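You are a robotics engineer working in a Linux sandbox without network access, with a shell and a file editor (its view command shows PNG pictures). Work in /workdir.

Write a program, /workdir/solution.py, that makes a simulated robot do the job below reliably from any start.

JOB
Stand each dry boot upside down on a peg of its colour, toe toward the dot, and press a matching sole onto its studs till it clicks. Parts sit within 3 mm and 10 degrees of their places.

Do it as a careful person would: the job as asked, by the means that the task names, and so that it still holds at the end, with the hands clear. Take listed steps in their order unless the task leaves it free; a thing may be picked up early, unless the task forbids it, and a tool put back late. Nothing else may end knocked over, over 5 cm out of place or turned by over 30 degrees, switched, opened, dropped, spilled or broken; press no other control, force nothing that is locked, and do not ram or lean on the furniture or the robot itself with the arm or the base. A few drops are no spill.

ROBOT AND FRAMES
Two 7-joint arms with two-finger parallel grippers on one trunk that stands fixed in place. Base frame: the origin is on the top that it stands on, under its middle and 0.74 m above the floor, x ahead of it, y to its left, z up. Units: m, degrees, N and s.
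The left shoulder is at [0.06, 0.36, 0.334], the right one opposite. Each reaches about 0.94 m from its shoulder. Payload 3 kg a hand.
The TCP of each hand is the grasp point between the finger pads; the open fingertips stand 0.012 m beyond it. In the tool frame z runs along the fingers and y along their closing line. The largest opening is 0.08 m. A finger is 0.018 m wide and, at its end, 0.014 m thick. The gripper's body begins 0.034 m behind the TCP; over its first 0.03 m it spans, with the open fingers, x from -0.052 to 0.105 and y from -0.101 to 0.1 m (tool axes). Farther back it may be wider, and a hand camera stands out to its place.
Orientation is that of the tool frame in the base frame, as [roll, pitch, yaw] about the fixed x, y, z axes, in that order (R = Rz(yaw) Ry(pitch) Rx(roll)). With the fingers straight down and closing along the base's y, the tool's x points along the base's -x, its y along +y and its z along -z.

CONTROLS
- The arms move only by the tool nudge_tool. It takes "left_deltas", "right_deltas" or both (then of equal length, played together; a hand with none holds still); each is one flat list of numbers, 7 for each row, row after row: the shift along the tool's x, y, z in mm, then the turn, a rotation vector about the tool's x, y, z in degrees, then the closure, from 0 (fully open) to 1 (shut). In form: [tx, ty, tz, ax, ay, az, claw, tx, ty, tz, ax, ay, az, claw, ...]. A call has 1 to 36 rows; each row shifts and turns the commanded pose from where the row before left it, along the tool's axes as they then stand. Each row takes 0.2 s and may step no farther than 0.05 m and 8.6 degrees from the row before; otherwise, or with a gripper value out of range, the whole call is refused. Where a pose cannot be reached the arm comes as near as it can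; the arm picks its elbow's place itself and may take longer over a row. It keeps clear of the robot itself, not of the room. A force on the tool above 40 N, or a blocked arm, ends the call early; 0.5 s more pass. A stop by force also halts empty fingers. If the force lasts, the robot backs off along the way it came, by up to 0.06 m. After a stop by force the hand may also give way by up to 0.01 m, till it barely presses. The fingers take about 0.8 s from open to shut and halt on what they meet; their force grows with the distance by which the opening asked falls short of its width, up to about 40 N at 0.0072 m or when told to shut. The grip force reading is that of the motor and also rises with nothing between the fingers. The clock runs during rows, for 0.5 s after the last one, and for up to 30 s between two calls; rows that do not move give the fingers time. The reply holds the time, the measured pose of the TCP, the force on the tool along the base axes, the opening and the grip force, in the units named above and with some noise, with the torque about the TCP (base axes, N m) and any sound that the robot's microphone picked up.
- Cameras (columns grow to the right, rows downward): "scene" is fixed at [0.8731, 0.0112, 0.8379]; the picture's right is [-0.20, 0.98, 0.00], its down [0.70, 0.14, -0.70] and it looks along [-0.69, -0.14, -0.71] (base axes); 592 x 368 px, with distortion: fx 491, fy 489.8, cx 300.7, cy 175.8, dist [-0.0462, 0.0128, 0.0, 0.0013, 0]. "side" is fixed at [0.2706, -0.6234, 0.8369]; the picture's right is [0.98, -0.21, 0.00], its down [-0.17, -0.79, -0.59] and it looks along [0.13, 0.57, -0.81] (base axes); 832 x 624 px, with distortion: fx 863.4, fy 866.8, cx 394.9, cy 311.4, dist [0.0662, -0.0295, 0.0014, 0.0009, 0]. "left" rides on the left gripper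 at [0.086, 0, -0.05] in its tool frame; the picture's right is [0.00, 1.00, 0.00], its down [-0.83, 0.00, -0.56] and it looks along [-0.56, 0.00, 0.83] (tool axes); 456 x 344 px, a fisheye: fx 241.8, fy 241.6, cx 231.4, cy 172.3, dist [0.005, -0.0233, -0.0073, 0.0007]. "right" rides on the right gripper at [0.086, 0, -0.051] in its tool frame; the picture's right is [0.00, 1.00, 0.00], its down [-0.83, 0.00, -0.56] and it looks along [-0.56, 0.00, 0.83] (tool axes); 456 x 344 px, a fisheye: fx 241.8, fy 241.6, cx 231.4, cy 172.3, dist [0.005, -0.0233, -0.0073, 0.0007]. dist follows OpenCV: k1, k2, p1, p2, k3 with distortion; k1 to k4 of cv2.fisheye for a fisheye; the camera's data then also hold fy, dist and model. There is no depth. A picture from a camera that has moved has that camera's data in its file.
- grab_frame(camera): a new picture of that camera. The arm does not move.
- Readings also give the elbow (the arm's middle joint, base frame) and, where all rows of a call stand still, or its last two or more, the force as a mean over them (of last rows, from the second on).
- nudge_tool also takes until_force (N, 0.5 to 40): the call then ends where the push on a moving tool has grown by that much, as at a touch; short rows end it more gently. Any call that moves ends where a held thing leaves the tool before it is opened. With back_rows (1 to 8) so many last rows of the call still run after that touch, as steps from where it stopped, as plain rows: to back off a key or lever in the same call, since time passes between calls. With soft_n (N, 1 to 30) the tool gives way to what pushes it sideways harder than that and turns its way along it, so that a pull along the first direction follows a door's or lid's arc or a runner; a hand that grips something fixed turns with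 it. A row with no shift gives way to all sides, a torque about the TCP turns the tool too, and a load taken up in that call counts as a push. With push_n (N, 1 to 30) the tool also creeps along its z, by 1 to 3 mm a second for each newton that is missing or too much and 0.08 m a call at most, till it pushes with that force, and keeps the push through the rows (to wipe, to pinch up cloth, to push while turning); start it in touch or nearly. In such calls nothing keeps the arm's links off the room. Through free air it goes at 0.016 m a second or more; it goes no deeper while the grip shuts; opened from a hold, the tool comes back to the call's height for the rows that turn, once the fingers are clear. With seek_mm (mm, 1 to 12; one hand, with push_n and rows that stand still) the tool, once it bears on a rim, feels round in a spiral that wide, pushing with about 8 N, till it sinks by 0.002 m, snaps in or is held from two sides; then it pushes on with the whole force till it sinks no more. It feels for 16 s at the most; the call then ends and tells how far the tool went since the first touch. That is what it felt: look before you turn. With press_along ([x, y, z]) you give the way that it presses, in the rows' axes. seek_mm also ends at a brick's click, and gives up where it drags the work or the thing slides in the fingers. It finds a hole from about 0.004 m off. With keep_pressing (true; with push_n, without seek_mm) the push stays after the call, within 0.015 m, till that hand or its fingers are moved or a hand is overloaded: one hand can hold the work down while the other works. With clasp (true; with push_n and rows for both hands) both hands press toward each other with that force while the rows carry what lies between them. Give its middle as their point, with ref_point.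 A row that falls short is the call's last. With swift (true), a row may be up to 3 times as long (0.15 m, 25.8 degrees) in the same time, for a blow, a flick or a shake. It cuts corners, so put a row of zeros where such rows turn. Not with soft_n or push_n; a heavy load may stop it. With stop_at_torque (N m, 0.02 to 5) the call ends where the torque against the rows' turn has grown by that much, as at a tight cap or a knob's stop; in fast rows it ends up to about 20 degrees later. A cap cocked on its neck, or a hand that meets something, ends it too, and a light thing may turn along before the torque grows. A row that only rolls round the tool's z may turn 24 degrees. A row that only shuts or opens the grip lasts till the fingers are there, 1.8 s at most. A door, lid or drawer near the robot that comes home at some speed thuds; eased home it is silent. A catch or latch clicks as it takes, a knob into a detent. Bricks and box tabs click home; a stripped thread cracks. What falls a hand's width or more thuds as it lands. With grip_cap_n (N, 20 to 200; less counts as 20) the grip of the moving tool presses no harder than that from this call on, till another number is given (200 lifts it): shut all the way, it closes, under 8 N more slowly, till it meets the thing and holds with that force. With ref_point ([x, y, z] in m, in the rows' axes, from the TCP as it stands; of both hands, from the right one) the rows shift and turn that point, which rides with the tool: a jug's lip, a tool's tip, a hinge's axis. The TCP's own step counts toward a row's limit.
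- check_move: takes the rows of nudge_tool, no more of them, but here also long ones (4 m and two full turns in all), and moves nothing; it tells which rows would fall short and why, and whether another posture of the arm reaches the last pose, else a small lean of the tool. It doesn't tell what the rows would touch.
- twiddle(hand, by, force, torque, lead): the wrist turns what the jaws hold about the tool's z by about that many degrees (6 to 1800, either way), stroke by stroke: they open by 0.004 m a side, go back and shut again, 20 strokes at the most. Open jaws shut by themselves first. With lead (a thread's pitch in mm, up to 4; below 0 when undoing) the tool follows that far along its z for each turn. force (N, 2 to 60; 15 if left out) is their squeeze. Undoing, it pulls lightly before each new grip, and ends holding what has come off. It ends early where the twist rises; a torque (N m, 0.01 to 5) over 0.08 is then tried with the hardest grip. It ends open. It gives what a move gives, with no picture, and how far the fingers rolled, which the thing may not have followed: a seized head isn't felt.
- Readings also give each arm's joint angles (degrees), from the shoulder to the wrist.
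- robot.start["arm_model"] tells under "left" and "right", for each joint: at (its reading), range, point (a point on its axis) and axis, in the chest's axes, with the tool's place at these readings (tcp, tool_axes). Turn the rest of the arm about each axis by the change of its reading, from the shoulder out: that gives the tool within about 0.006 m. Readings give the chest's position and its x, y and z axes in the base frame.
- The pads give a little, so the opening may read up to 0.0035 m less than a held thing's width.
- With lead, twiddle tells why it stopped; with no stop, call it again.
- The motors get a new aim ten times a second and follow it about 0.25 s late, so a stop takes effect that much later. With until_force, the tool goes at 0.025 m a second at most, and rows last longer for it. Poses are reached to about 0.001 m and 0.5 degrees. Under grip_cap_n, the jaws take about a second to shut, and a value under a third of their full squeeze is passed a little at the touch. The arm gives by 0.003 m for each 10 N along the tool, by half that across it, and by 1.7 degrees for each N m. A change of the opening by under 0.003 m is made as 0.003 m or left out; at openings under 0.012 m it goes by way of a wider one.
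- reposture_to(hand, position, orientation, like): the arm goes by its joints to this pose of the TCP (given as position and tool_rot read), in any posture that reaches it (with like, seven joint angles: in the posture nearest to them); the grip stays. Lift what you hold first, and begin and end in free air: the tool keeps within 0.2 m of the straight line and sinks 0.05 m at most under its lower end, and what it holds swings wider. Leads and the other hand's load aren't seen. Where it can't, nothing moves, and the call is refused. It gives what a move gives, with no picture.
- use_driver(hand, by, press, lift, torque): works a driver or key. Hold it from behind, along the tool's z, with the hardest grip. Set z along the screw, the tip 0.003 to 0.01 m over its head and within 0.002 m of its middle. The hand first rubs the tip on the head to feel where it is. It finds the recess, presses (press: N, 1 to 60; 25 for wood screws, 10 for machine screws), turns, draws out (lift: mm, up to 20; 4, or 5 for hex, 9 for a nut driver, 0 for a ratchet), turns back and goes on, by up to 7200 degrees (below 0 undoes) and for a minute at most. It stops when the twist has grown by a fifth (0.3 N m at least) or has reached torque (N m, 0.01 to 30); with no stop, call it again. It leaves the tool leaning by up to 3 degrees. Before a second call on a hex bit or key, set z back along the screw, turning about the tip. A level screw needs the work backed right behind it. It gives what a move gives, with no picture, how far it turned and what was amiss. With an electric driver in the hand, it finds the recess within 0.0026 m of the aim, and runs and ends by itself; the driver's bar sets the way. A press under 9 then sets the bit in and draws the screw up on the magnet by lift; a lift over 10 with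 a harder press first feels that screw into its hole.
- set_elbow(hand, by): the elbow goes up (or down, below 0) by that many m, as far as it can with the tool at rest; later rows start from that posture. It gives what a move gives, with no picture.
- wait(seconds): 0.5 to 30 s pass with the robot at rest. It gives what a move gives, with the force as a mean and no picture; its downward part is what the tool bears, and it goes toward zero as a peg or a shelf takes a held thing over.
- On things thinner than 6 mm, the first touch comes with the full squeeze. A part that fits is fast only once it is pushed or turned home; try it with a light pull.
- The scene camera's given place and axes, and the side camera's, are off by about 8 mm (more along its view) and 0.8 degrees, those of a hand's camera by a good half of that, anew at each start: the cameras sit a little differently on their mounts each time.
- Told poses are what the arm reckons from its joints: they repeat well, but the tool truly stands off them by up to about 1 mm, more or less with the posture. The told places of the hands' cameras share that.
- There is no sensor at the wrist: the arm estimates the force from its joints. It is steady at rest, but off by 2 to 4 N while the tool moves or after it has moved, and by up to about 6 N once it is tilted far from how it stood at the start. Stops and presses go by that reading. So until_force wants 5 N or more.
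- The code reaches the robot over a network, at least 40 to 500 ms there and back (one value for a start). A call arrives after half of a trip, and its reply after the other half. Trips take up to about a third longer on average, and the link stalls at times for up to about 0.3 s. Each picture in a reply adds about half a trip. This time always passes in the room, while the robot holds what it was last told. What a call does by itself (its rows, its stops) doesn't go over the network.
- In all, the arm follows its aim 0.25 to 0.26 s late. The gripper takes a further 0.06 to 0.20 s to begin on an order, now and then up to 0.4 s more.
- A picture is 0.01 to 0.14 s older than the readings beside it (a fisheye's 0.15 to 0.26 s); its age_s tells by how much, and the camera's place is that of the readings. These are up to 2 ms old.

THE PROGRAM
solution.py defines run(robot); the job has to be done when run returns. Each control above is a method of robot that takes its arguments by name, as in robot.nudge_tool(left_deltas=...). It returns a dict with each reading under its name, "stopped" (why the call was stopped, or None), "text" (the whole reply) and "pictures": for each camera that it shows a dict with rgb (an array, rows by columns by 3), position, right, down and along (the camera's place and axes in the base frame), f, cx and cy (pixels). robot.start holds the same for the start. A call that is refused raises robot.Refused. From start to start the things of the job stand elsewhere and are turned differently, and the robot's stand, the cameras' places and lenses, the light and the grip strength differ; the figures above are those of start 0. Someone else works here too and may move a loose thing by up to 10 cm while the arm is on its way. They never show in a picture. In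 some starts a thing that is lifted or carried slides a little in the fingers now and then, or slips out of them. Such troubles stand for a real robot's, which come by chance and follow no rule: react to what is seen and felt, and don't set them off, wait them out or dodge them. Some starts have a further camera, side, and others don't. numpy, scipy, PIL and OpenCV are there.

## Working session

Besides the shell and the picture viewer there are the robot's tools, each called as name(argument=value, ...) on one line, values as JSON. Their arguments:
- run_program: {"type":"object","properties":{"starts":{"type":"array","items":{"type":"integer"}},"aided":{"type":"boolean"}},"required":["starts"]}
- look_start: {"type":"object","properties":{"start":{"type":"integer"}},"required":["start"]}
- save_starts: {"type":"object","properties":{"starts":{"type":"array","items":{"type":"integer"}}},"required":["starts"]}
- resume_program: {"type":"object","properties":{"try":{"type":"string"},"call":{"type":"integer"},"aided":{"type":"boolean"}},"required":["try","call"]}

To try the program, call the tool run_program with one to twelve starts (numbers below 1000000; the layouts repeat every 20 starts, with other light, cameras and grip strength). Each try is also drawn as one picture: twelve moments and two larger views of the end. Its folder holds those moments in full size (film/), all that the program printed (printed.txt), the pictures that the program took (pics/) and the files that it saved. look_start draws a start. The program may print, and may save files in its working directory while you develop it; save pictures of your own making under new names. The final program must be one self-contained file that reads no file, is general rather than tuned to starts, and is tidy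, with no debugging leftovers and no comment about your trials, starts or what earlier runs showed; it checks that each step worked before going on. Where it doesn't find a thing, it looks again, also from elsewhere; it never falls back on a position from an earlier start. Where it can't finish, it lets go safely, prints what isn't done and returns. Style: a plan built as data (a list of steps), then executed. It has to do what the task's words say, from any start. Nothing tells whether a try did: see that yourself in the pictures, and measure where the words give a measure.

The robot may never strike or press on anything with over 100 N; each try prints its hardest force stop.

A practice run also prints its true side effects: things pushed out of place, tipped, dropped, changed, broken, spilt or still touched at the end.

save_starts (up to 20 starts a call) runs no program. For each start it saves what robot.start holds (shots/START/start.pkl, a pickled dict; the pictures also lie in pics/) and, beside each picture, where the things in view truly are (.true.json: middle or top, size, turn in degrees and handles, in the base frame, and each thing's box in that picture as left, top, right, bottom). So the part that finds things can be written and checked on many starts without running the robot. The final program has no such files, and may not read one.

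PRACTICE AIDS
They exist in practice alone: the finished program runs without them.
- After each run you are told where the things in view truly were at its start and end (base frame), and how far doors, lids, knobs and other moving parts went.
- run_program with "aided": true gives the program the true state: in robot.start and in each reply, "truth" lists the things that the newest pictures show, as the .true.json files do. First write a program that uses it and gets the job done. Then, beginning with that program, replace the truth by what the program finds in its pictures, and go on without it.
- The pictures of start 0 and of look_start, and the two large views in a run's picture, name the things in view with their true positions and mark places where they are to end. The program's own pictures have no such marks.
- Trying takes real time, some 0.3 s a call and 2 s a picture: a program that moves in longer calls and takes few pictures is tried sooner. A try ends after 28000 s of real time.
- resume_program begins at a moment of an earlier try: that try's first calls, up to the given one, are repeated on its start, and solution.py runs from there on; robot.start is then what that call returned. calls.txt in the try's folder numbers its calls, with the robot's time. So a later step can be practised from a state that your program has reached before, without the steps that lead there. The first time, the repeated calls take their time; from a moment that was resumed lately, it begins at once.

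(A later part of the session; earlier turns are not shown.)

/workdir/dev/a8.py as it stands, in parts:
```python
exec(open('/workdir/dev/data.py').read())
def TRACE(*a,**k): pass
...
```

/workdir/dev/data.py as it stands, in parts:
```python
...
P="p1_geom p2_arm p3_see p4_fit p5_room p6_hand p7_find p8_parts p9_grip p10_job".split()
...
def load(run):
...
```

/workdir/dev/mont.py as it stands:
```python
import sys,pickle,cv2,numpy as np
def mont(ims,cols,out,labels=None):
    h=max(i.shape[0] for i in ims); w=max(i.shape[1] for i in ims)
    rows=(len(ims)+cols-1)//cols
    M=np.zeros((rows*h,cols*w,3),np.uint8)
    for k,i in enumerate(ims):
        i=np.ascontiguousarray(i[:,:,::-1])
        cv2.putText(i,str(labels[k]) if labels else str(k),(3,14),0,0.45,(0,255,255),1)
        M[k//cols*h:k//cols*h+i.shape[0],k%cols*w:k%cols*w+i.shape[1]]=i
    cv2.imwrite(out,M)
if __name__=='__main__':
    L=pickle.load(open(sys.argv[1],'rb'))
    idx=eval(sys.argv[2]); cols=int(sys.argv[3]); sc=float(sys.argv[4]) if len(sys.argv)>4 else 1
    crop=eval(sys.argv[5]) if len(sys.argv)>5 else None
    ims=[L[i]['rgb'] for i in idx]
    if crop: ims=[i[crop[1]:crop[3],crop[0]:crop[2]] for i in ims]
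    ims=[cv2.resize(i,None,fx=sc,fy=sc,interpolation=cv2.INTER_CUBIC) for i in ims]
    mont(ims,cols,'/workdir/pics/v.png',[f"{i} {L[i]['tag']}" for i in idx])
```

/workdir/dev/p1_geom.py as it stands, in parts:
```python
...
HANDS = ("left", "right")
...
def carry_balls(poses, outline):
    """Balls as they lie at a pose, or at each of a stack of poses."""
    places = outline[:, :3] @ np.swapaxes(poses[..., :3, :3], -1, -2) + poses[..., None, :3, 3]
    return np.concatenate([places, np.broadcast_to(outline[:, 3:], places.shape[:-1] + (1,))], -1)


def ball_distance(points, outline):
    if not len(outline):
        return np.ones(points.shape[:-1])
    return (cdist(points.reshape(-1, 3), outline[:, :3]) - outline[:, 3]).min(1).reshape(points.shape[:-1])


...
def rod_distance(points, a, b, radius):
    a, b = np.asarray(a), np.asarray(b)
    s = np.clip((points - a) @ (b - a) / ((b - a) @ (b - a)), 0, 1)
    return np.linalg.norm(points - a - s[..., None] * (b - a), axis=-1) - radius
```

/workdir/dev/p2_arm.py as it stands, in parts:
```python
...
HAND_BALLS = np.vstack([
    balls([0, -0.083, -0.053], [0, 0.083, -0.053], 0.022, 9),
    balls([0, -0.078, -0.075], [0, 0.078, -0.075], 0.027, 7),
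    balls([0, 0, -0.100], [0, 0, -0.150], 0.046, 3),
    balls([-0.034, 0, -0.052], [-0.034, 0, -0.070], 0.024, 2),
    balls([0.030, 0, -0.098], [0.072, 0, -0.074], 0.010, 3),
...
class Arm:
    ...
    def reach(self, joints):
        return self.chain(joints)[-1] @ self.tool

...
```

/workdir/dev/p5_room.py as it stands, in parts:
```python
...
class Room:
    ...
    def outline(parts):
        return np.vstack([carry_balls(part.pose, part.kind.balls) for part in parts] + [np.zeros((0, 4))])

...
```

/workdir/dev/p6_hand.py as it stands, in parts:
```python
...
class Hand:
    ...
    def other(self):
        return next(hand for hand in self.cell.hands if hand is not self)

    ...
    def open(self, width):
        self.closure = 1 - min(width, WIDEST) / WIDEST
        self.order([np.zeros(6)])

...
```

run_program(starts=[4,6], aided=true)

```text
start 4: the program crashed; ended at 613 s after 461 calls; force stops 0; side effects: sole is still touched; picture: runs/011_start4/film.png
truly, at the start (base frame, m): dry blue boot middle [0.222, -0.154, 0.02], turned 17.0 degrees; dry blue boot middle [0.316, 0.188, 0.02], turned -120.0 degrees; dry pink boot middle [0.318, -0.086, 0.018], turned 66.0 degrees; dry pink boot middle [0.228, 0.253, 0.018], turned 106.0 degrees; large black sole middle [0.345, 0.107, 0.015], turned 29.0 degrees; large black sole middle [0.414, -0.212, 0.006], turned -37.0 degrees; small brown sole middle [0.371, 0.007, 0.015], turned 8.0 degrees; small brown sole middle [0.276, -0.243, 0.006], turned 132.0 degrees; small work board middle [0.275, 0.05, 0.005], turned 90.0 degrees; peg block middle [0.227, 0.05, 0.04], turned 90.0 degrees
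truly, at the end (base frame, m): dry blue boot middle [0.223, 0.028, 0.072], turned 89.0 degrees; dry blue boot middle [0.223, -0.016, 0.072], turned 89.0 degrees; dry pink boot middle [0.221, 0.073, 0.068], turned 89.0 degrees; dry pink boot middle [0.222, 0.117, 0.068], turned 89.0 degrees; large black sole middle [0.345, 0.107, 0.015], turned 29.0 degrees; large black sole middle [0.414, -0.212, 0.006], turned -37.0 degrees; small brown sole middle [0.223, 0.073, 0.086], turned 89.0 degrees; small brown sole middle [0.276, -0.242, 0.065], turned 133.0 degrees; small work board middle [0.275, 0.05, 0.005], turned 90.0 degrees; peg block middle [0.227, 0.051, 0.04], turned 90.0 degrees; clay doughnut middle [0.11, -0.53, 0.009], turned -90.0 degrees; charm tin middle [0.1, -0.62, 0.01], turned 80.0 degrees
0. 0. 1.] ('right', 256, 0, array([  10.,   16.,   28.,  154.,  147.,  -14., -153.]), (False, 3)) 
  611 98 hold right brown sole 0.92 [-0.   0.1 -0.1  0.   0.3 -0.3] 
   @REFUSED right [-2.0, 14.0, 40.0, 154.0, 150.0, -18.0, -157.0] [33.0, 14.0, 18.0, 143.0, 76.0, 8.0, -47.0] [ 0.398 -0.014  0.104]
a view was left out: reposture_to was refused: it found no way there; nothing moved
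   @REFUSED right [-2.0, 14.0, 40.0, 154.0, 150.0, -18.0, -157.0] [34.0, 13.0, 20.0, 146.0, 75.0, 7.0, -43.0] [ 0.37  -0.009  0.105]
press a sole onto pink boot 2: reposture_to was refused: it found no way there; nothing moved
   @REFUSED right [-2.0, 14.0, 40.0, 154.0, 150.0, -18.0, -157.0] [48.0, 9.0, 0.0, 154.0, -1.0, 17.0, -131.0] [ 0.331 -0.055  0.083]
while making ready again: reposture_to was refused: it found no way there; nothing moved
times {'reposture_to': (119, 2.68), 'wait': (98, 1.1), 'grab_frame': (98, 0.76), 'nudge_tool': (142, 2.11)}
Traceback (most recent call last):
  File "solution.py", line 1746, in run
    try: _run(SPY)
         ~~~~^^^^^
  File "solution.py", line 1706, in run
    undone = [step.name for step in PLAN if not carry_out(cell, step)]
                                                ~~~~~~~~~^^^^^^^^^^^^
  File "solution.py", line 1693, in carry_out
    step.action(cell, *step.arguments)
    ~~~~~~~~~~~^^^^^^^^^^^^^^^^^^^^^^^
  File "solution.py", line 1652, in press_sole
    hand, peg = fetch(cell, kind, [peg for peg in boots if peg not in room.mounted(kind)])
                ~~~~~^^^^^^^^^^^^^^^^^^^^^^^^^^^^^^^^^^^^^^^^^^^^^^^^^^^^^^^^^^^^^^^^^^^^^
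  File "solution.py", line 1501, in fetch
    part = locate(cell, kind)
  File "solution.py", line 1384, in locate
    take_stock(room, inspect(cell, guess.middle), guess.middle)
    ~~~~~~~~~~^^^^^^^^^^^^^^^^^^^^^^^^^^^^^^^^^^^^^^^^^^^^^^^^^
  File "solution.py", line 1127, in take_stock
    for place in sightings(kind, views, room)[:5]:
                 ~~~~~~~~~^^^^^^^^^^^^^^^^^^^
  File "solution.py", line 1053, in sightings
    plan = ground_plan(views, kind.colour, 0.016 if kind.is_boot else 0.009)
  File "solution.py", line 920, in ground_plan
    return (total / count).astype(np.float32)
           ^^^^^^^^^^^^^^^^^^^^^^
AttributeError: 'float' object has no attribute 'astype'

start 6: the program ran to its end; ended at 1022 s after 619 calls; force stops 0; side effects: sole is still touched; picture: runs/011_start6/film.png
truly, at the start (base frame, m): dry blue boot middle [0.322, -0.154, 0.02], turned 17.0 degrees; dry blue boot middle [0.416, 0.188, 0.02], turned -120.0 degrees; dry pink boot middle [0.418, -0.086, 0.018], turned 66.0 degrees; dry pink boot middle [0.328, 0.253, 0.018], turned 106.0 degrees; large black sole middle [0.33, 0.344, 0.006], turned 127.0 degrees; large black sole middle [0.204, -0.063, 0.006], turned -122.0 degrees; small brown sole middle [0.389, 0.404, 0.006], turned -31.0 degrees; small brown sole middle [0.413, 0.028, 0.015], turned 130.0 degrees; small work board middle [0.375, 0.05, 0.005], turned 90.0 degrees; peg block middle [0.327, 0.05, 0.04], turned 90.0 degrees
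truly, at the end (base frame, m): dry blue boot middle [0.323, -0.016, 0.072], turned 89.0 degrees; dry blue boot middle [0.323, 0.028, 0.072], turned 88.0 degrees; dry pink boot middle [0.321, 0.116, 0.068], turned 90.0 degrees; dry pink boot middle [0.321, 0.072, 0.068], turned 90.0 degrees; large black sole middle [0.329, 0.344, 0.066], turned 127.0 degrees; large black sole middle [0.325, 0.028, 0.095], turned 89.0 degrees; small brown sole middle [0.323, 0.116, 0.086], turned 90.0 degrees; small brown sole middle [0.323, 0.072, 0.086], turned 89.0 degrees; peg block middle [0.327, 0.05, 0.04], turned 90.0 degrees; small work board middle [0.375, 0.05, 0.005], turned 90.0 degrees; clay doughnut middle [0.21, -0.53, 0.009], turned -90.0 degrees; charm tin middle [0.2, -0.62, 0.01], turned 80.0 degrees
[27.0, 11.0, 2.0, 151.0, -1.0, 18.0, -105.0] [0.431 0.155 0.083]
while making ready again: reposture_to was refused: it found no way there; nothing moved
   @REFUSED left [29.0, 16.0, -33.0, 150.0, -152.0, -19.0, -173.0] [3.0, -5.0, -16.0, 145.0, -76.0, 23.0, -88.0] [0.556 0.477 0.239]
press a sole onto blue boot 2: reposture_to was refused: it found no way there; nothing moved
   @REFUSED left [29.0, 16.0, -33.0, 150.0, -152.0, -19.0, -173.0] [27.0, 11.0, 2.0, 151.0, -1.0, 18.0, -105.0] [0.431 0.155 0.083]
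while making ready again: reposture_to was refused: it found no way there; nothing moved
   @REFUSED left [29.0, 16.0, -33.0, 150.0, -152.0, -19.0, -173.0] [27.0, 11.0, 2.0, 151.0, -1.0, 18.0, -105.0] [0.431 0.155 0.083]
clear the hands: reposture_to was refused: it found no way there; nothing moved
   @REFUSED left [29.0, 16.0, -33.0, 150.0, -152.0, -19.0, -173.0] [27.0, 11.0, 2.0, 151.0, -1.0, 18.0, -105.0] [0.431 0.155 0.083]
while making ready again: reposture_to was refused: it found no way there; nothing moved
   @REFUSED left [29.0, 16.0, -33.0, 150.0, -152.0, -19.0, -173.0] [27.0, 11.0, 2.0, 151.0, -1.0, 18.0, -105.0] [0.431 0.155 0.083]
clear the hands: reposture_to was refused: it found no way there; nothing moved
   @REFUSED left [29.0, 16.0, -33.0, 150.0, -152.0, -19.0, -173.0] [27.0, 11.0, 2.0, 151.0, -1.0, 18.0, -105.0] [0.431 0.155 0.083]
while making ready again: reposture_to was refused: it found no way there; nothing moved
   @REFUSED left [29.0, 16.0, -33.0, 150.0, -152.0, -19.0, -173.0] [27.0, 11.0, 2.0, 151.0, -1.0, 18.0, -105.0] [0.431 0.155 0.083]
clear the hands: reposture_to was refused: it found no way there; nothing moved
   @REFUSED left [29.0, 16.0, -33.0, 150.0, -152.0, -19.0, -173.0] [27.0, 11.0, 2.0, 151.0, -1.0, 18.0, -105.0] [0.431 0.155 0.083]
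while making ready again: reposture_to was refused: it found no way there; nothing moved
   @REFUSED left [29.0, 16.0, -33.0, 150.0, -152.0, -19.0, -173.0] [27.0, 11.0, 2.0, 151.0, -1.0, 18.0, -105.0] [0.431 0.155 0.083]
clear the hands: reposture_to was refused: it found no way there; nothing moved
   @REFUSED left [29.0, 16.0, -33.0, 150.0, -152.0, -19.0, -173.0] [27.0, 11.0, 2.0, 151.0, -1.0, 18.0, -105.0] [0.431 0.155 0.083]
while making ready again: reposture_to was refused: it found no way there; nothing moved
not done: press a sole onto blue boot 2; clear the hands
times {'reposture_to': (153, 2.6), 'wait': (127, 1.21), 'grab_frame': (127, 1.0), 'nudge_tool': (193, 2.21)}
```

```bash
cd /workdir; cat runs/011_start4/printed.txt | cut -c1-220 | head -120
```

```text
  99 22 plan pink boot 0.67 [ 0.319 -0.089  0.019] [-0.012  0.999  0.032] ('left', 243, 12, array([  55.,   24.,    1.,  131.,   28.,   28., -119.]), (True, 2)) 
  119 25 hold left pink boot 0.84 [-0.  -0.8  0.3 -1.  -0.1  0. ] 
  133 27 meet 2 0.61 [-1.5 -0.9 -0.3 -0.9  0.9  2.1] 
  141 28 hold right pink boot 0.82 [ 0.8 -0.  -0.2  0.4 -1.2  0. ] 
  154 30 hold right pink boot 0.83 [ 1.1 -0.1 -0.3  0.6 -1.5  0.1] 
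   @ 159.4 nudge_tool stopped in row 15 (right hand): the force on the tool changed by as much as was asked; the commanded pose now lies on the row's line, as far along as the tool got None
  159 30 boot down [-0.4 -0.1 -5.5] [-0.4, 0.0, 2.8] 
  167 32 in place pink boot 0.59 [ 0.9 -1.   4.1 -1.8 -3.9  1.8] 
  173 34 plan pink boot 0.78 [0.227 0.252 0.019] [ 0.008 -1.     0.004] None 
  173 34 relocate right 243 0 0.0195 [ 68.  35.   7. 117.  13.  15. -43.] 
   @REFUSED right [62.0, 30.0, 11.0, 120.0, 30.0, 19.0, 103.0] [65.0, 39.0, 13.0, 105.0, -2.0, 23.0, -29.0] [0.207 0.313 0.09 ]
a view was left out: reposture_to was refused: it found no way there; nothing moved
  196 36 hold right pink boot 0.86 [-0.1 -0.1 -0.5 -0.3 -0.3 -0.2] 
  222 38 plan pink boot 0.77 [ 0.331 -0.09   0.019] [ 0.006 -1.     0.016] ('left', 244, 3, array([  71.,   22.,   -9.,  136.,  109.,   16., -131.]), (True, 3)) 
  246 41 hold left pink boot 0.74 [-0.   0.7  0.3  2.2 -0.5 -0. ] 
  259 43 meet 2 0.65 [ 0.9 -0.8 -0.5  0.2 -0.1  0.3] 
  268 44 hold right pink boot 0.78 [ 0.6 -0.1  0.2 -0.2 -2.  -0.1] 
  280 46 hold right pink boot 0.82 [ 0.4 -0.   0.5 -0.2 -1.1 -0.1] 
   @ 289.3 nudge_tool stopped in row 14 (right hand): the force on the tool changed by as much as was asked; the commanded pose now lies on the row's line, as far along as the tool got None
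  289 46 boot down [-0.5  0.1 -4.5] [0.0, 1.0, 2.5] 
  296 48 in place pink boot 0.58 [ 0.7 -1.1  4.4 -1.8 -2.6  1.3] 
  302 50 plan blue boot 0.75 [0.314 0.19  0.021] [ 0.009 -1.     0.008] ('left', 248, 0, array([  6.,  14.,   3., 155.,  54.,  50.,  13.]), (True, 0)) 
  322 52 hold left blue boot 0.8 [-0.2  0.2 -0.1  0.3  0.3  0.2] 
  333 54 meet 2 0.51 [ 0.7 -0.4 -1.2 -1.4 -0.6  1.9] 
  344 55 hold right blue boot 0.74 [ 0.4 -0.1  0.3  0.2 -0.7  0. ] 
  356 57 hold right blue boot 0.76 [ 0.9 -0.2  0.5  0.  -1.2 -0.2] 
   @ 360.3 nudge_tool stopped in row 14 (right hand): the force on the tool changed by as much as was asked; the commanded pose now lies on the row's line, as far along as the tool got None
  360 57 boot down [-0.214  0.111  0.578] [0.2, 0.9, 1.6] 
  367 59 in place blue boot 0.57 [ 1.9 -0.2  0.1 -0.6 -4.1  1.5] 
  380 61 plan blue boot 0.73 [ 0.22  -0.157  0.021] [0.036 0.999 0.032] ('right', 249, 0, array([ 32.,  12.,  -4., 157.,  43.,  52.,   7.]), (True, 1)) 
  398 63 hold right blue boot 0.78 [-0.1 -0.5 -0.2 -0.7  0.6  0. ] 
  413 65 meet 2 0.57 [-2.  -1.4 -1.4 -0.4  0.1  1.5] 
  422 66 hold left blue boot 0.78 [ 0.8  0.   0.7 -0.5 -0.8 -0.1] 
  434 68 hold left blue boot 0.69 [ 0.9  0.   0.5 -0.3 -1.2  0.2] 
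   @ 438.6 nudge_tool stopped in row 14 (left hand): the force on the tool changed by as much as was asked; the commanded pose now lies on the row's line, as far along as the tool got None
  439 68 boot down [-0.003 -0.068  0.696] [-1.0, 1.2, -2.0] 
  446 70 in place blue boot 0.56 [ 1.8  0.8 -0.3  1.6 -3.6  1. ] 
  452 72 plan brown sole 0.91 [0.371 0.008 0.013] [0. 0. 1.] ('right', 249, 0, array([ 94.,  27., -39., 137.,  40.,  26., 103.]), (False, 2)) 
  471 75 hold right brown sole 0.93 [ 0.1  0.1  0.4 -0.1 -0.1 -0.3] 
  476 77 hold right brown sole 0.9 [ 0.2  0.1  0.3 -0.1 -0.2 -0.2] 
  476 77 in place pink boot 0.63 [ 2.2 -1.9  4.2 -1.3 -3.2  1.5] 
press a sole onto pink boot 1: the pink boot is not where it was
  493 79 plan brown sole 0.91 [ 0.33  -0.055  0.013] [0. 0. 1.] ('right', 265, 0, array([ 48.,  13.,   0., 154.,  -0.,  13.,  49.]), (False, 2)) 
  508 82 hold right brown sole 0.93 [ 0.1  0.1 -0.1 -0.2 -0.2 -0.3] 
  513 84 hold right brown sole 0.92 [-0.1  0.1  0.1 -0.1  0.1 -0.4] 
  513 84 in place pink boot 0.57 [ 2.  -1.9  4.4 -1.6 -3.   1.4] 
press a sole onto pink boot 1: the pink boot is not where it was
  528 86 plan brown sole 0.92 [ 0.33  -0.054  0.013] [0. 0. 1.] ('right', 265, 0, array([ 48.,  13.,   0., 154.,  -0.,  13.,  49.]), (False, 2)) 
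  547 89 hold right brown sole 0.87 [-0.2  0.1  0.3 -0.1 -0.2 -0.2] 
  552 91 hold right brown sole 0.91 [-0.1  0.1  0.1 -0.1 -0.3 -0.4] 
  552 91 in place pink boot 0.52 [ 1.7 -2.   3.7 -1.8 -2.3  0.5] 
  552 91 stud 28 1.93 [-2.8 -0.2 -2.5] 
  552 91 stud 28 2.08 [14.8 -0.  -2.5] 
  558 91 over studs [-0.   0.5  6.9] 
  560 91 touch [-0.107  0.519  0.037] [0.6, -2.4, 6.5] 
   @ 562.4 nudge_tool None snap
  562 91 push 13 [ 0.4 -0.5 -1.5] [0.1, -5.7, 12.4] 
  571 93 in place brown sole 0.59 [ 0.7  2.1 -2.4 -1.8  3.5  0.2] 
  586 95 plan brown sole 0.94 [ 0.276 -0.243  0.004] [0. 0. 1.] ('right', 256, 0, array([  10.,   16.,   28.,  154.,  147.,  -14., -153.]), (False, 3)) 
  611 98 hold right brown sole 0.92 [-0.   0.1 -0.1  0.   0.3 -0.3] 
   @REFUSED right [-2.0, 14.0, 40.0, 154.0, 150.0, -18.0, -157.0] [33.0, 14.0, 18.0, 143.0, 76.0, 8.0, -47.0] [ 0.398 -0.014  0.104]
a view was left out: reposture_to was refused: it found no way there; nothing moved
   @REFUSED right [-2.0, 14.0, 40.0, 154.0, 150.0, -18.0, -157.0] [34.0, 13.0, 20.0, 146.0, 75.0, 7.0, -43.0] [ 0.37  -0.009  0.105]
press a sole onto pink boot 2: reposture_to was refused: it found no way there; nothing moved
   @REFUSED right [-2.0, 14.0, 40.0, 154.0, 150.0, -18.0, -157.0] [48.0, 9.0, 0.0, 154.0, -1.0, 17.0, -131.0] [ 0.331 -0.055  0.083]
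while making ready again: reposture_to was refused: it found no way there; nothing moved
times {'reposture_to': (119, 2.68), 'wait': (98, 1.1), 'grab_frame': (98, 0.76), 'nudge_tool': (142, 2.11)}
Traceback (most recent call last):
  File "solution.py", line 1746, in run
    try: _run(SPY)
         ~~~~^^^^^
  File "solution.py", line 1706, in run
    undone = [step.name for step in PLAN if not carry_out(cell, step)]
                                                ~~~~~~~~~^^^^^^^^^^^^
  File "solution.py", line 1693, in carry_out
    step.action(cell, *step.arguments)
    ~~~~~~~~~~~^^^^^^^^^^^^^^^^^^^^^^^
  File "solution.py", line 1652, in press_sole
    hand, peg = fetch(cell, kind, [peg for peg in boots if peg not in room.mounted(kind)])
                ~~~~~^^^^^^^^^^^^^^^^^^^^^^^^^^^^^^^^^^^^^^^^^^^^^^^^^^^^^^^^^^^^^^^^^^^^^
  File "solution.py", line 1501, in fetch
    part = locate(cell, kind)
  File "solution.py", line 1384, in locate
    take_stock(room, inspect(cell, guess.middle), guess.middle)
    ~~~~~~~~~~^^^^^^^^^^^^^^^^^^^^^^^^^^^^^^^^^^^^^^^^^^^^^^^^^
  File "solution.py", line 1127, in take_stock
    for place in sightings(kind, views, room)[:5]:
                 ~~~~~~~~~^^^^^^^^^^^^^^^^^^^
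  File "solution.py", line 1053, in sightings
    plan = ground_plan(views, kind.colour, 0.016 if kind.is_boot else 0.009)
  File "solution.py", line 920, in ground_plan
    return (total / count).astype(np.float32)
           ^^^^^^^^^^^^^^^^^^^^^^
AttributeError: 'float' object has no attribute 'astype'
```

```bash
cd /workdir; cat runs/011_start6/printed.txt | cut -c1-220 | head -130
```

```text
  131 22 plan pink boot 0.73 [0.325 0.252 0.019] [-0.016 -0.999 -0.033] ('left', 229, 12, array([ -41.,   18.,   29.,  158., -130.,  -10.,   41.]), (True, 2)) 
  164 25 hold left pink boot 0.76 [-0.   1.  -0.4  1.3 -0.  -0.1] 
   @REFUSED left [-24.0, 12.0, 17.0, 158.0, -127.0, -16.0, 45.0] [33.0, 2.0, -20.0, 153.0, -22.0, 11.0, -43.0] [0.509 0.247 0.154]
stand pink boot 1 on its peg: reposture_to was refused: it found no way there; nothing moved
  193 27 plan pink boot 0.74 [0.322 0.19  0.019] [-0.012 -0.999 -0.031] ('left', 245, 12, array([  -3.,   18.,    4.,  156., -115.,  -17.,   27.]), (True, 2)) 
  225 30 hold left pink boot 0.54 [-0.1  0.7  0.4 -2.1 -0.6 -0.1] 
   @REFUSED left [17.0, 14.0, -11.0, 154.0, -121.0, -22.0, 40.0] [57.0, 2.0, -38.0, 151.0, -19.0, 6.0, -46.0] [0.521 0.182 0.182]
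stand pink boot 1 on its peg: reposture_to was refused: it found no way there; nothing moved
  263 34 plan pink boot 0.79 [0.358 0.223 0.019] [ 0.029 -0.999  0.022] ('left', 233, 3, array([  31.,    4.,   -9.,  165.,  122.,   22., -163.]), (True, 2)) 
  297 37 hold left pink boot 0.63 [-0.  -0.1  0.3 -0.3 -0.3 -0. ] 
  312 39 meet 2 0.62 [-0.1 -0.7 -0.4 -1.9  1.6  1.4] 
  324 40 hold right pink boot 0.77 [ 0.  -0.   0.3  0.5 -1.3  0.3] 
  338 42 hold right pink boot 0.86 [ 0.7 -0.   0.5  0.3 -2.4  0.2] 
   @ 343.6 nudge_tool stopped in row 14 (right hand): the force on the tool changed by as much as was asked; the commanded pose now lies on the row's line, as far along as the tool got None
  344 42 boot down [ 0.2  0.2 -4.9] [-0.3, 0.4, 1.5] 
  353 44 in place pink boot 0.61 [ 0.8 -0.5  4.8 -0.9 -3.   1. ] 
  363 46 plan pink boot 0.81 [ 0.419 -0.089  0.02 ] [0.056 0.998 0.032] ('right', 245, 12, array([  35.,   21.,   -0.,  133.,    7.,   39., -181.]), (True, 3)) 
  389 49 hold right pink boot 0.91 [-0.  -0.8 -0.4 -1.1 -0.1  0. ] 
  406 51 meet 2 0.58 [ 0.3 -1.2  0.3 -1.1  1.1  0.5] 
  422 52 hold left pink boot 0.86 [ 0.8 -0.   0.   0.1 -2.  -0. ] 
  437 54 hold left pink boot 0.88 [ 0.6 -0.1  0.1  0.1 -1.1 -0.2] 
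   @ 442.8 nudge_tool stopped in row 14 (left hand): the force on the tool changed by as much as was asked; the commanded pose now lies on the row's line, as far along as the tool got None
  443 54 boot down [ 0.3  0.3 -5.6] [-0.4, 1.0, 1.8] 
  452 56 in place pink boot 0.6 [ 1.1 -0.5  4.7 -0.9 -3.8  0.1] 
  460 58 plan blue boot 0.73 [0.412 0.189 0.021] [ 0.026 -0.999  0.018] ('left', 250, 3, array([  19.,   15.,   -5.,  146.,   48.,   40., -155.]), (True, 1)) 
  488 61 hold left blue boot 0.63 [ 0.  -0.2  1.1 -0.1 -0.  -0.1] 
  502 63 meet 2 0.52 [ 0.6 -0.9 -1.3 -1.2 -2.7  1.8] 
  518 64 hold right blue boot 0.71 [ 0.5 -0.  -0.   0.3 -0.8  0. ] 
  532 66 hold right blue boot 0.75 [ 0.7  0.   0.3  0.2 -0.5  0.2] 
   @ 540.1 nudge_tool stopped in row 14 (right hand): the force on the tool changed by as much as was asked; the commanded pose now lies on the row's line, as far along as the tool got None
  540 66 boot down [-0.171  0.174  0.866] [-1.0, 0.2, 0.6] 
  550 68 in place blue boot 0.62 [ 0.5 -0.8  0.1 -1.2 -1.8  1.5] 
  558 70 plan blue boot 0.74 [ 0.32  -0.157  0.022] [0.046 0.998 0.047] ('right', 254, 3, array([  27.,   11.,   -1.,  152.,   34.,   40., -165.]), (True, 0)) 
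  584 73 hold right blue boot 0.57 [-0.  -0.5  0.7 -1.2 -0.3  0.4] 
  598 75 meet 2 0.53 [ 0.4 -0.2 -0.4 -0.2 -1.8  1.9] 
  608 76 hold left blue boot 0.75 [ 0.8 -0.   0.1 -0.4 -1.2 -0.1] 
  624 78 hold left blue boot 0.72 [ 0.8 -0.1 -0.2 -0.2 -1.7  0. ] 
   @ 629.6 nudge_tool stopped in row 14 (left hand): the force on the tool changed by as much as was asked; the commanded pose now lies on the row's line, as far along as the tool got None
  630 78 boot down [-0.602 -0.144  0.359] [-2.1, -0.8, 0.8] 
  640 80 in place blue boot 0.57 [ 1.2 -0.6  0.1 -1.  -2.5  0.9] 
  647 82 plan brown sole 0.95 [0.412 0.027 0.013] [0. 0. 1.] None 
  647 82 relocate left 256 7 0.02 [ 42.  20.   1. 140.  -1.  20. -97.] 
  670 84 hold left brown sole 0.9 [-0.3  0.   0.1  0.2 -0.1 -0.2] 
  688 86 plan brown sole 0.9 [0.43  0.12  0.013] [0. 0. 1.] ('left', 266, 0, array([ 32.,  16.,   1., 148.,  -1.,  16.,  77.]), (False, 2)) 
  711 89 hold left brown sole 0.94 [ 0.2  0.   0.3 -0.1 -0.2 -0.3] 
  719 91 hold left brown sole 0.95 [ 0.1  0.   0.3 -0.1 -0.2 -0.2] 
  719 91 in place pink boot 0.58 [-0.  -0.5  4.6 -1.1 -2.9  0.3] 
  719 91 stud 28 1.86 [-3.6 -0.3 -2.5] 
  719 91 stud 28 2.18 [14.4 -0.3 -2.5] 
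  727 91 over studs [ 0.2 -0.   7. ] 
  730 91 touch [ 0.5 -0.6  1.1] [-2.6, -0.7, 6.3] 
  732 91 push 13 [ 1.3 -0.8  0.1] [-0.8, 0.2, 12.6] 
   @ 734.5 nudge_tool None snap
  734 91 push 19 [ 1.7 -1.4 -1.9] [-0.2, 2.5, 18.7] 
  746 93 in place brown sole 0.55 [-0.4  0.2 -2.1 -1.8 -0.3  0.2] 
  755 95 plan brown sole 0.9 [0.389 0.405 0.004] [0. 0. 1.] ('left', 242, 0, array([  58.,   17.,  -51.,  161.,   61.,   15., -173.]), (False, 3)) 
  781 98 hold left brown sole 0.95 [ 0.1 -0.   0.1  0.2 -0.5  0.2] 
  791 100 hold left brown sole 0.95 [ 0.2 -0.   0.1  0.2 -0.5  0.2] 
  791 100 in place pink boot 0.6 [ 0.1 -0.6  5.1 -1.3 -4.3  0.6] 
press a sole onto pink boot 2: the pink boot is not where it was
  809 102 plan brown sole 0.94 [0.43  0.155 0.013] [0. 0. 1.] ('left', 266, 0, array([ 28.,  14.,   1., 151.,  -1.,  15.,  31.]), (False, 3)) 
  828 105 hold left brown sole 0.96 [ 0.2  0.   0.2 -0.2 -0.4 -0. ] 
  835 107 hold left brown sole 0.96 [ 0.2  0.   0.3 -0.1 -0.5 -0.1] 
  835 107 in place pink boot 0.6 [-0.5 -0.5  4.5 -1.  -3.3  0.4] 
  835 107 stud 28 1.64 [-3.5 -0.1 -2.5] 
  835 107 stud 28 2.19 [14.4 -0.3 -2.5] 
  841 107 over studs [-0.  -0.1  7.2] 
  843 107 touch [ 0.28  -0.45   0.808] [-2.0, -1.2, 7.0] 
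  846 107 push 13 [ 1.3 -1.7 -0.2] [-0.6, 0.7, 12.6] 
   @ 848.2 nudge_tool None snap
  848 107 push 19 [ 1.9 -1.3 -2.3] [-2.1, 0.3, 17.4] 
  859 109 in place brown sole 0.6 [-1.7  0.  -2.2 -1.9  1.7  1.3] 
  869 111 plan black sole 0.93 [ 0.205 -0.063  0.004] [0. 0. 1.] ('left', 265, 0, array([  71.,   18.,   -0.,  146.,    0.,   15., -141.]), (False, 1)) 
  894 114 hold left black sole 0.94 [ 0.1 -0.   0.2  0.2 -0.1  0.2] 
  907 116 hold left black sole 0.95 [ 0.1  0.   0.3  0.2 -0.1  0.2] 
  907 116 in place blue boot 0.56 [ 0.5 -0.3  0.4 -0.8 -2.9  0.7] 
  907 116 stud 28 1.98 [-4.1 -0.3 -2.5] 
  907 116 stud 28 2.13 [17.5 -0.3 -2.5] 
  915 116 over studs [ 0.4 -0.2  7. ] 
  918 116 touch [ 0.7 -0.9  1.4] [-0.9, 0.7, 6.9] 
  920 116 push 13 [ 1.9 -1.7  0.2] [-0.9, -0.8, 12.9] 
   @ 922.7 nudge_tool None snap
  923 116 push 19 [ 2.6 -2.1 -1.7] [1.1, 0.7, 17.8] 
  934 118 in place black sole 0.87 [ 0.5 -0.3  0.3 -1.   3.3 -0.8] 
  972 124 plan black sole 0.93 [0.328 0.344 0.004] [0. 0. 1.] ('left', 257, 0, array([  22.,   19.,  -28.,  149., -148.,  -16., -179.]), (False, 0)) 
  1002 127 hold left black sole 0.95 [ 0.2  0.   0.2 -0.1 -0.3 -0.2] 
   @REFUSED left [29.0, 16.0, -33.0, 150.0, -152.0, -19.0, -173.0] [44.0, 11.0, 5.0, 138.0, -1.0, 31.0, 49.0] [ 0.391 -0.016  0.139]
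a view was left out: reposture_to was refused: it found no way there; nothing moved
   @REFUSED left [29.0, 16.0, -33.0, 150.0, -152.0, -19.0, -173.0] [45.0, 5.0, -20.0, 147.0, -77.0, 11.0, -59.0] [0.476 0.119 0.155]
press a sole onto blue boot 2: reposture_to was refused: it found no way there; nothing moved
   @REFUSED left [29.0, 16.0, -33.0, 150.0, -152.0, -19.0, -173.0] [27.0, 11.0, 2.0, 151.0, -1.0, 18.0, -105.0] [0.431 0.155 0.083]
while making ready again: reposture_to was refused: it found no way there; nothing moved
   @REFUSED left [29.0, 16.0, -33.0, 150.0, -152.0, -19.0, -173.0] [3.0, -5.0, -16.0, 145.0, -76.0, 23.0, -88.0] [0.556 0.477 0.239]
press a sole onto blue boot 2: reposture_to was refused: it found no way there; nothing moved
   @REFUSED left [29.0, 16.0, -33.0, 150.0, -152.0, -19.0, -173.0] [27.0, 11.0, 2.0, 151.0, -1.0, 18.0, -105.0] [0.431 0.155 0.083]
while making ready again: reposture_to was refused: it found no way there; nothing moved
   @REFUSED left [29.0, 16.0, -33.0, 150.0, -152.0, -19.0, -173.0] [3.0, -5.0, -16.0, 145.0, -76.0, 23.0, -88.0] [0.556 0.477 0.239]
press a sole onto blue boot 2: reposture_to was refused: it found no way there; nothing moved
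   @REFUSED left [29.0, 16.0, -33.0, 150.0, -152.0, -19.0, -173.0] [27.0, 11.0, 2.0, 151.0, -1.0, 18.0, -105.0] [0.431 0.155 0.083]
while making ready again: reposture_to was refused: it found no way there; nothing moved
   @REFUSED left [29.0, 16.0, -33.0, 150.0, -152.0, -19.0, -173.0] [3.0, -5.0, -16.0, 145.0, -76.0, 23.0, -88.0] [0.556 0.477 0.239]
press a sole onto blue boot 2: reposture_to was refused: it found no way there; nothing moved
   @REFUSED left [29.0, 16.0, -33.0, 150.0, -152.0, -19.0, -173.0] [27.0, 11.0, 2.0, 151.0, -1.0, 18.0, -105.0] [0.431 0.155 0.083]
while making ready again: reposture_to was refused: it found no way there; nothing moved
   @REFUSED left [29.0, 16.0, -33.0, 150.0, -152.0, -19.0, -173.0] [27.0, 11.0, 2.0, 151.0, -1.0, 18.0, -105.0] [0.431 0.155 0.083]
clear the hands: reposture_to was refused: it found no way there; nothing moved
   @REFUSED left [29.0, 16.0, -33.0, 150.0, -152.0, -19.0, -173.0] [27.0, 11.0, 2.0, 151.0, -1.0, 18.0, -105.0] [0.431 0.155 0.083]
while making ready again: reposture_to was refused: it found no way there; nothing moved
   @REFUSED left [29.0, 16.0, -33.0, 150.0, -152.0, -19.0, -173.0] [27.0, 11.0, 2.0, 151.0, -1.0, 18.0, -105.0] [0.431 0.155 0.083]
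clear the hands: reposture_to was refused: it found no way there; nothing moved
   @REFUSED left [29.0, 16.0, -33.0, 150.0, -152.0, -19.0, -173.0] [27.0, 11.0, 2.0, 151.0, -1.0, 18.0, -105.0] [0.431 0.155 0.083]
while making ready again: reposture_to was refused: it found no way there; nothing moved
   @REFUSED left [29.0, 16.0, -33.0, 150.0, -152.0, -19.0, -173.0] [27.0, 11.0, 2.0, 151.0, -1.0, 18.0, -105.0] [0.431 0.155 0.083]
clear the hands: reposture_to was refused: it found no way there; nothing moved
   @REFUSED left [29.0, 16.0, -33.0, 150.0, -152.0, -19.0, -173.0] [27.0, 11.0, 2.0, 151.0, -1.0, 18.0, -105.0] [0.431 0.155 0.083]
while making ready again: reposture_to was refused: it found no way there; nothing moved
   @REFUSED left [29.0, 16.0, -33.0, 150.0, -152.0, -19.0, -173.0] [27.0, 11.0, 2.0, 151.0, -1.0, 18.0, -105.0] [0.431 0.155 0.083]
clear the hands: reposture_to was refused: it found no way there; nothing moved
   @REFUSED left [29.0, 16.0, -33.0, 150.0, -152.0, -19.0, -173.0] [27.0, 11.0, 2.0, 151.0, -1.0, 18.0, -105.0] [0.431 0.155 0.083]
while making ready again: reposture_to was refused: it found no way there; nothing moved
not done: press a sole onto blue boot 2; clear the hands
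times {'reposture_to': (153, 2.6), 'wait': (127, 1.21), 'grab_frame': (127, 1.0), 'nudge_tool': (193, 2.21)}
```

View /workdir/runs/011_start6/film.png

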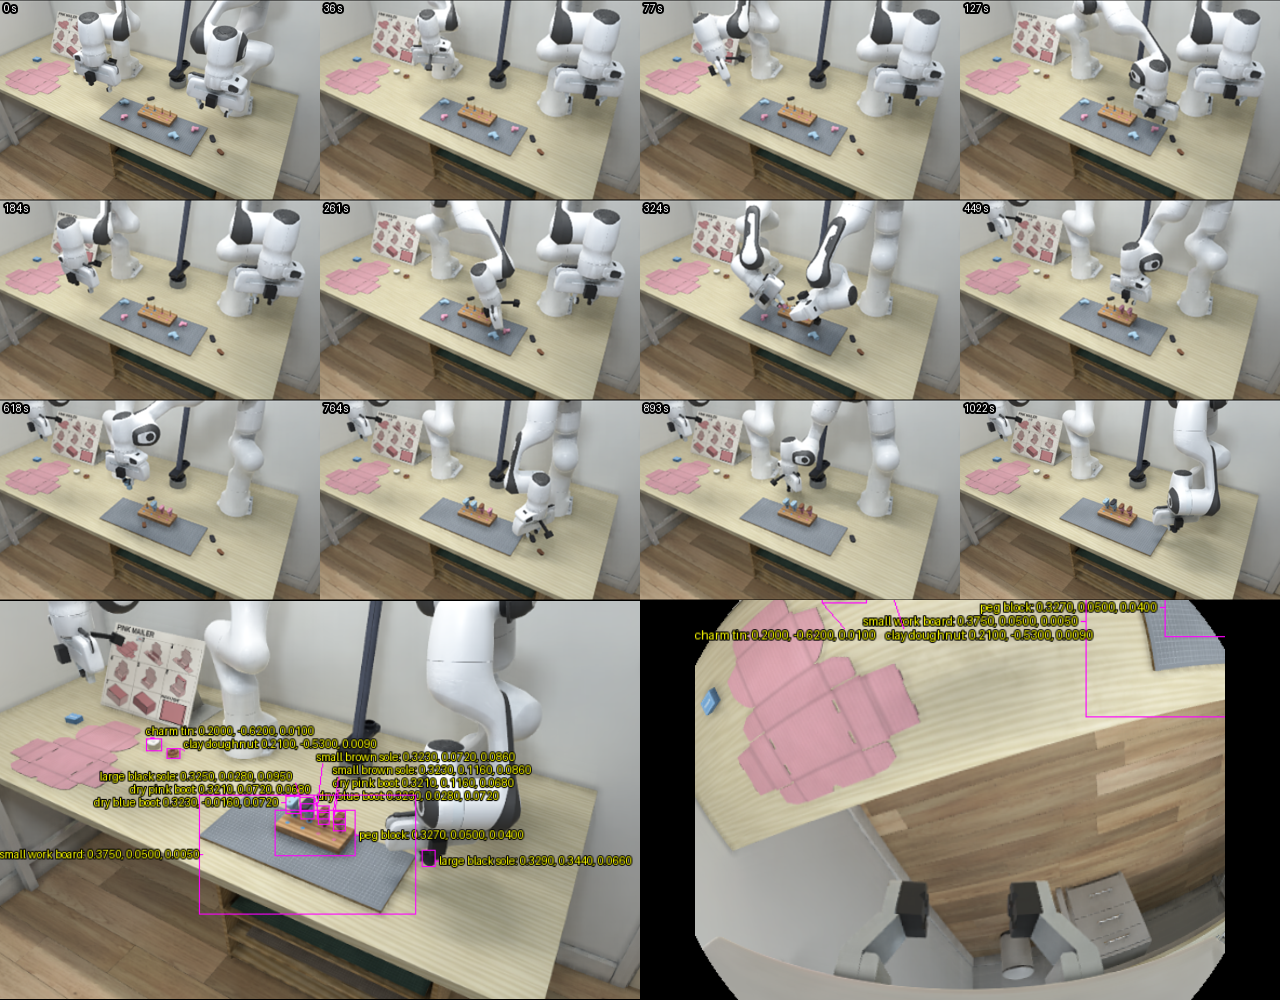

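```bash
cd /workdir; cat > dev/r1.py <<'E'
exec(open('/workdir/dev/data.py').read())
cell,V,T=load('011_start6')
print(cell.hands[0].arm.low,cell.hands[0].arm.high)
import re,glob
seen=set()
for f in sorted(glob.glob('runs/011*/printed.txt')):
  for l in open(f):
    if '@REFUSED' in l and l not in seen:
        seen.add(l)
        name=l.split()[1]; a,b=[np.array(eval(x)) for x in re.findall(r'\[[^\]]*,[^\]]*\]',l)[:2]]
        h=cell.hands[HANDS.index(name)]; arm=h.arm
        J=np.linspace(a,b,11); P=arm.reach(J); L=arm.outline(J); H=carry_balls(P,HAND_BALLS)
        print(name,a,b)
        print('  tip z',P[:,2,3].round(3),'stray',rod_distance(P[:,:3,3],P[0,:3,3],P[-1,:3,3],0).max().round(3))
        print('  tilt',np.degrees(np.arccos(np.clip(-P[:,2,2],-1,1))).round())
        print('  hand-col',(ball_distance(H[...,:3],arm.column)-H[...,3]).min(1).round(3))
        print('  hand-othercol',(ball_distance(H[...,:3],h.other.arm.column)-H[...,3]).min(1).round(3))
        print('  link-col',(ball_distance(L[:,7:,:3],arm.column)-L[:,7:,3]).min(1).round(3))
        print('  hand low',(H[...,2]-H[...,3]).min(1).round(3))
E
python3 dev/r1.py; grep -n -i "refus" -B1 -A1 runs/011_start6/calls.txt | head -20 | cut -c1-300
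```

```text
[-164.  -99. -164.    6. -164.  -33. -209.] [164.  99. 164. 174. 164. 179. 119.]
right [ 62.  30.  11. 120.  30.  19. 103.] [ 65.  39.  13. 105.  -2.  23. -29.]
  tip z [0.093 0.094 0.094 0.094 0.094 0.095 0.095 0.095 0.095 0.095 0.095] stray 0.001
  tilt [20. 20. 19. 19. 18. 18. 17. 17. 16. 16. 16.]
  hand-col [0.441 0.448 0.448 0.455 0.468 0.487 0.486 0.479 0.479 0.487 0.503]
  hand-othercol [0.082 0.062 0.053 0.054 0.064 0.058 0.034 0.017 0.01  0.013 0.02 ]
  link-col [0.249 0.249 0.248 0.248 0.247 0.246 0.246 0.245 0.245 0.244 0.244]
  hand low [0.106 0.108 0.106 0.101 0.098 0.098 0.1   0.104 0.11  0.11  0.109]
right [  -2.   14.   40.  154.  150.  -18. -157.] [ 33.  14.  18. 143.  76.   8. -47.]
  tip z [0.074 0.072 0.071 0.073 0.075 0.079 0.084 0.089 0.095 0.101 0.107] stray 0.05
  tilt [ 1.  4.  8. 11. 14. 17. 20. 22. 23. 24. 25.]
  hand-col [0.072 0.095 0.117 0.139 0.162 0.185 0.209 0.232 0.254 0.275 0.295]
  hand-othercol [0.469 0.464 0.458 0.45  0.441 0.431 0.42  0.408 0.395 0.379 0.361]
  link-col [0.138 0.152 0.164 0.177 0.193 0.209 0.226 0.236 0.239 0.243 0.247]
  hand low [0.102 0.102 0.1   0.095 0.092 0.091 0.093 0.097 0.1   0.101 0.104]
right [  -2.   14.   40.  154.  150.  -18. -157.] [ 34.  13.  20. 146.  75.   7. -43.]
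  tip z [0.074 0.072 0.071 0.072 0.074 0.077 0.081 0.086 0.091 0.096 0.101] stray 0.052
  tilt [ 1.  3.  7. 10. 13. 16. 18. 20. 22. 22. 23.]
  hand-col [0.072 0.092 0.113 0.134 0.154 0.176 0.197 0.219 0.239 0.259 0.277]
  hand-othercol [0.469 0.464 0.457 0.448 0.437 0.425 0.412 0.397 0.381 0.363 0.342]
  link-col [0.138 0.15  0.161 0.173 0.187 0.202 0.218 0.229 0.232 0.234 0.237]
  hand low [0.102 0.102 0.101 0.096 0.093 0.092 0.093 0.097 0.097 0.098 0.099]
right [  -2.   14.   40.  154.  150.  -18. -157.] [  48.    9.    0.  154.   -1.   17. -131.]
  tip z [0.074 0.071 0.071 0.074 0.078 0.082 0.085 0.086 0.086 0.085 0.083] stray 0.093
  tilt [ 1.  5. 10. 13. 15. 16. 15. 13. 10.  5.  0.]
  hand-col [0.072 0.116 0.164 0.185 0.202 0.218 0.234 0.246 0.254 0.261 0.259]
  hand-othercol [0.469 0.487 0.499 0.498 0.491 0.481 0.46  0.43  0.397 0.368 0.341]
  link-col [0.138 0.153 0.17  0.192 0.204 0.204 0.205 0.206 0.207 0.209 0.21 ]
  hand low [0.102 0.096 0.091 0.089 0.09  0.092 0.096 0.099 0.104 0.109 0.111]
left [ -24.   12.   17.  158. -127.  -16.   45.] [ 33.   2. -20. 153. -22.  11. -43.]
  tip z [0.085 0.086 0.09  0.095 0.102 0.11  0.119 0.129 0.138 0.146 0.154] stray 0.024
  tilt [16. 15. 16. 16. 17. 18. 19. 19. 19. 17. 16.]
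  hand-col [0.114 0.141 0.166 0.191 0.213 0.233 0.251 0.265 0.276 0.285 0.29 ]
  hand-othercol [0.549 0.547 0.548 0.551 0.554 0.559 0.564 0.569 0.573 0.576 0.578]
  link-col [0.124 0.119 0.117 0.117 0.12  0.128 0.139 0.153 0.169 0.185 0.203]
  hand low [0.098 0.101 0.107 0.107 0.11  0.115 0.122 0.13  0.14  0.15  0.161]
left [  17.   14.  -11.  154. -121.  -22.   40.] [ 57.   2. -38. 151. -19.   6. -46.]
  tip z [0.085 0.09  0.098 0.108 0.12  0.132 0.145 0.156 0.167 0.176 0.182] stray 0.031
  tilt [16. 16. 18. 20. 22. 23. 24. 25. 25. 24. 22.]
  hand-col [0.136 0.164 0.192 0.217 0.24  0.26  0.277 0.291 0.302 0.308 0.312]
  hand-othercol [0.509 0.502 0.499 0.498 0.501 0.506 0.513 0.52  0.528 0.535 0.54 ]
  link-col [0.143 0.137 0.134 0.135 0.139 0.147 0.158 0.172 0.187 0.203 0.219]
  hand low [0.098 0.104 0.113 0.116 0.122 0.13  0.139 0.149 0.16  0.17  0.18 ]
left [  29.   16.  -33.  150. -152.  -19. -173.] [ 44.  11.   5. 138.  -1.  31.  49.]
  tip z [0.072 0.07  0.074 0.084 0.095 0.106 0.116 0.123 0.128 0.131 0.135] stray 0.116
  tilt [ 0.  7. 14. 19. 22. 23. 22. 20. 15.  8.  0.]
  hand-col [0.121 0.139 0.19  0.231 0.269 0.289 0.306 0.338 0.33  0.326 0.356]
  hand-othercol [0.579 0.529 0.527 0.493 0.48  0.464 0.461 0.418 0.388 0.351 0.332]
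  link-col [0.158 0.177 0.18  0.175 0.177 0.187 0.203 0.225 0.246 0.258 0.258]
  hand low [0.099 0.09  0.086 0.095 0.106 0.117 0.119 0.124 0.137 0.154 0.163]
left [  29.   16.  -33.  150. -152.  -19. -173.] [ 45.   5. -20. 147. -77.  11. -59.]
  tip z [0.072 0.073 0.076 0.082 0.09  0.099 0.109 0.12  0.132 0.143 0.153] stray 0.026
  tilt [ 0.  5.  9. 13. 17. 20. 23. 25. 27. 28. 29.]
  hand-col [0.121 0.134 0.142 0.164 0.191 0.208 0.233 0.264 0.265 0.272 0.285]
  hand-othercol [0.579 0.547 0.528 0.522 0.528 0.512 0.492 0.48  0.473 0.462 0.45 ]
  link-col [0.158 0.166 0.175 0.182 0.176 0.172 0.169 0.169 0.17  0.172 0.177]
  hand low [0.099 0.097 0.094 0.093 0.096 0.103 0.115 0.13  0.139 0.149 0.16 ]
left [  29.   16.  -33.  150. -152.  -19. -173.] [  27.   11.    2.  151.   -1.   18. -105.]
  tip z [0.072 0.068 0.069 0.073 0.077 0.082 0.085 0.086 0.086 0.084 0.082] stray 0.044
  tilt [ 0.  6. 11. 14. 16. 17. 16. 14. 10.  6.  0.]
  hand-col [0.121 0.134 0.156 0.195 0.22  0.247 0.278 0.28  0.278 0.279 0.261]
  hand-othercol [0.579 0.534 0.513 0.514 0.516 0.498 0.493 0.498 0.498 0.495 0.496]
  link-col [0.158 0.17  0.166 0.153 0.147 0.15  0.16  0.176 0.195 0.215 0.221]
  hand low [0.099 0.091 0.084 0.083 0.086 0.093 0.101 0.105 0.107 0.109 0.11 ]
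left [  29.   16.  -33.  150. -152.  -19. -173.] [  3.  -5. -16. 145. -76.  23. -88.]
  tip z [0.072 0.076 0.086 0.099 0.116 0.135 0.156 0.178 0.2   0.221 0.241] stray 0.075
  tilt [ 0.  7. 13. 19. 24. 29. 32. 35. 38. 39. 39.]
  hand-col [0.121 0.143 0.156 0.18  0.213 0.233 0.255 0.279 0.303 0.304 0.307]
  hand-othercol [0.579 0.568 0.575 0.601 0.642 0.653 0.668 0.691 0.717 0.735 0.758]
  link-col [0.158 0.168 0.178 0.187 0.183 0.181 0.181 0.182 0.185 0.191 0.198]
  hand low [0.099 0.099 0.098 0.101 0.109 0.122 0.14  0.163 0.19  0.218 0.236]
```

```bash
cd /workdir; ls runs/011_start6; sed -n 1,12p runs/011_start6/calls.txt | cut -c1-300; tail -30 runs/011_start6/calls.txt | cut -c1-250; grep -h -i refus runs/010*/printed.txt | cut -c1-200
```

```text
calls.txt
film
film.png
log.pkl
pics
printed.txt
solution.py
1 3.2 s reposture_to
2 6.5 s reposture_to
3 7.9 s wait
4 8.3 s grab_frame
5 11.3 s reposture_to
6 12.6 s wait
7 13.0 s grab_frame
8 15.0 s reposture_to
9 16.4 s wait
10 16.7 s grab_frame
11 20.3 s reposture_to
12 21.6 s wait
571 951.9 s grab_frame
572 953.8 s reposture_to
573 955.6 s reposture_to
574 956.9 s wait
575 957.2 s grab_frame
576 960.7 s reposture_to
577 963.2 s reposture_to
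578 965.7 s reposture_to
579 967.1 s wait
580 967.4 s grab_frame
581 970.6 s reposture_to
582 972.0 s wait
583 972.4 s grab_frame
584 975.1 s nudge_tool
585 979.9 s reposture_to
586 984.3 s reposture_to
587 985.6 s wait
588 985.9 s grab_frame
589 987.5 s reposture_to
590 988.8 s wait
591 989.3 s grab_frame
592 991.0 s nudge_tool
593 992.6 s nudge_tool
594 993.9 s nudge_tool
595 995.1 s nudge_tool
596 996.4 s nudge_tool
597 998.0 s nudge_tool
598 1000.2 s nudge_tool
599 1001.7 s wait
600 1002.0 s grab_frame
a view was left out: reposture_to was refused: it found no way there; nothing moved
a view was left out: reposture_to was refused: it found no way there; nothing moved
a view was left out: reposture_to was refused: it found no way there; nothing moved
a view was left out: reposture_to was refused: it found no way there; nothing moved
a view was left out: reposture_to was refused: it found no way there; nothing moved
a view was left out: reposture_to was refused: it found no way there; nothing moved
a view was left out: reposture_to was refused: it found no way there; nothing moved
a view was left out: reposture_to was refused: it found no way there; nothing moved
a view was left out: reposture_to was refused: it found no way there; nothing moved
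a view was left out: reposture_to was refused: it found no way there; nothing moved
a view was left out: reposture_to was refused: it found no way there; nothing moved
a view was left out: reposture_to was refused: it found no way there; nothing moved
a view was left out: reposture_to was refused: it found no way there; nothing moved
```

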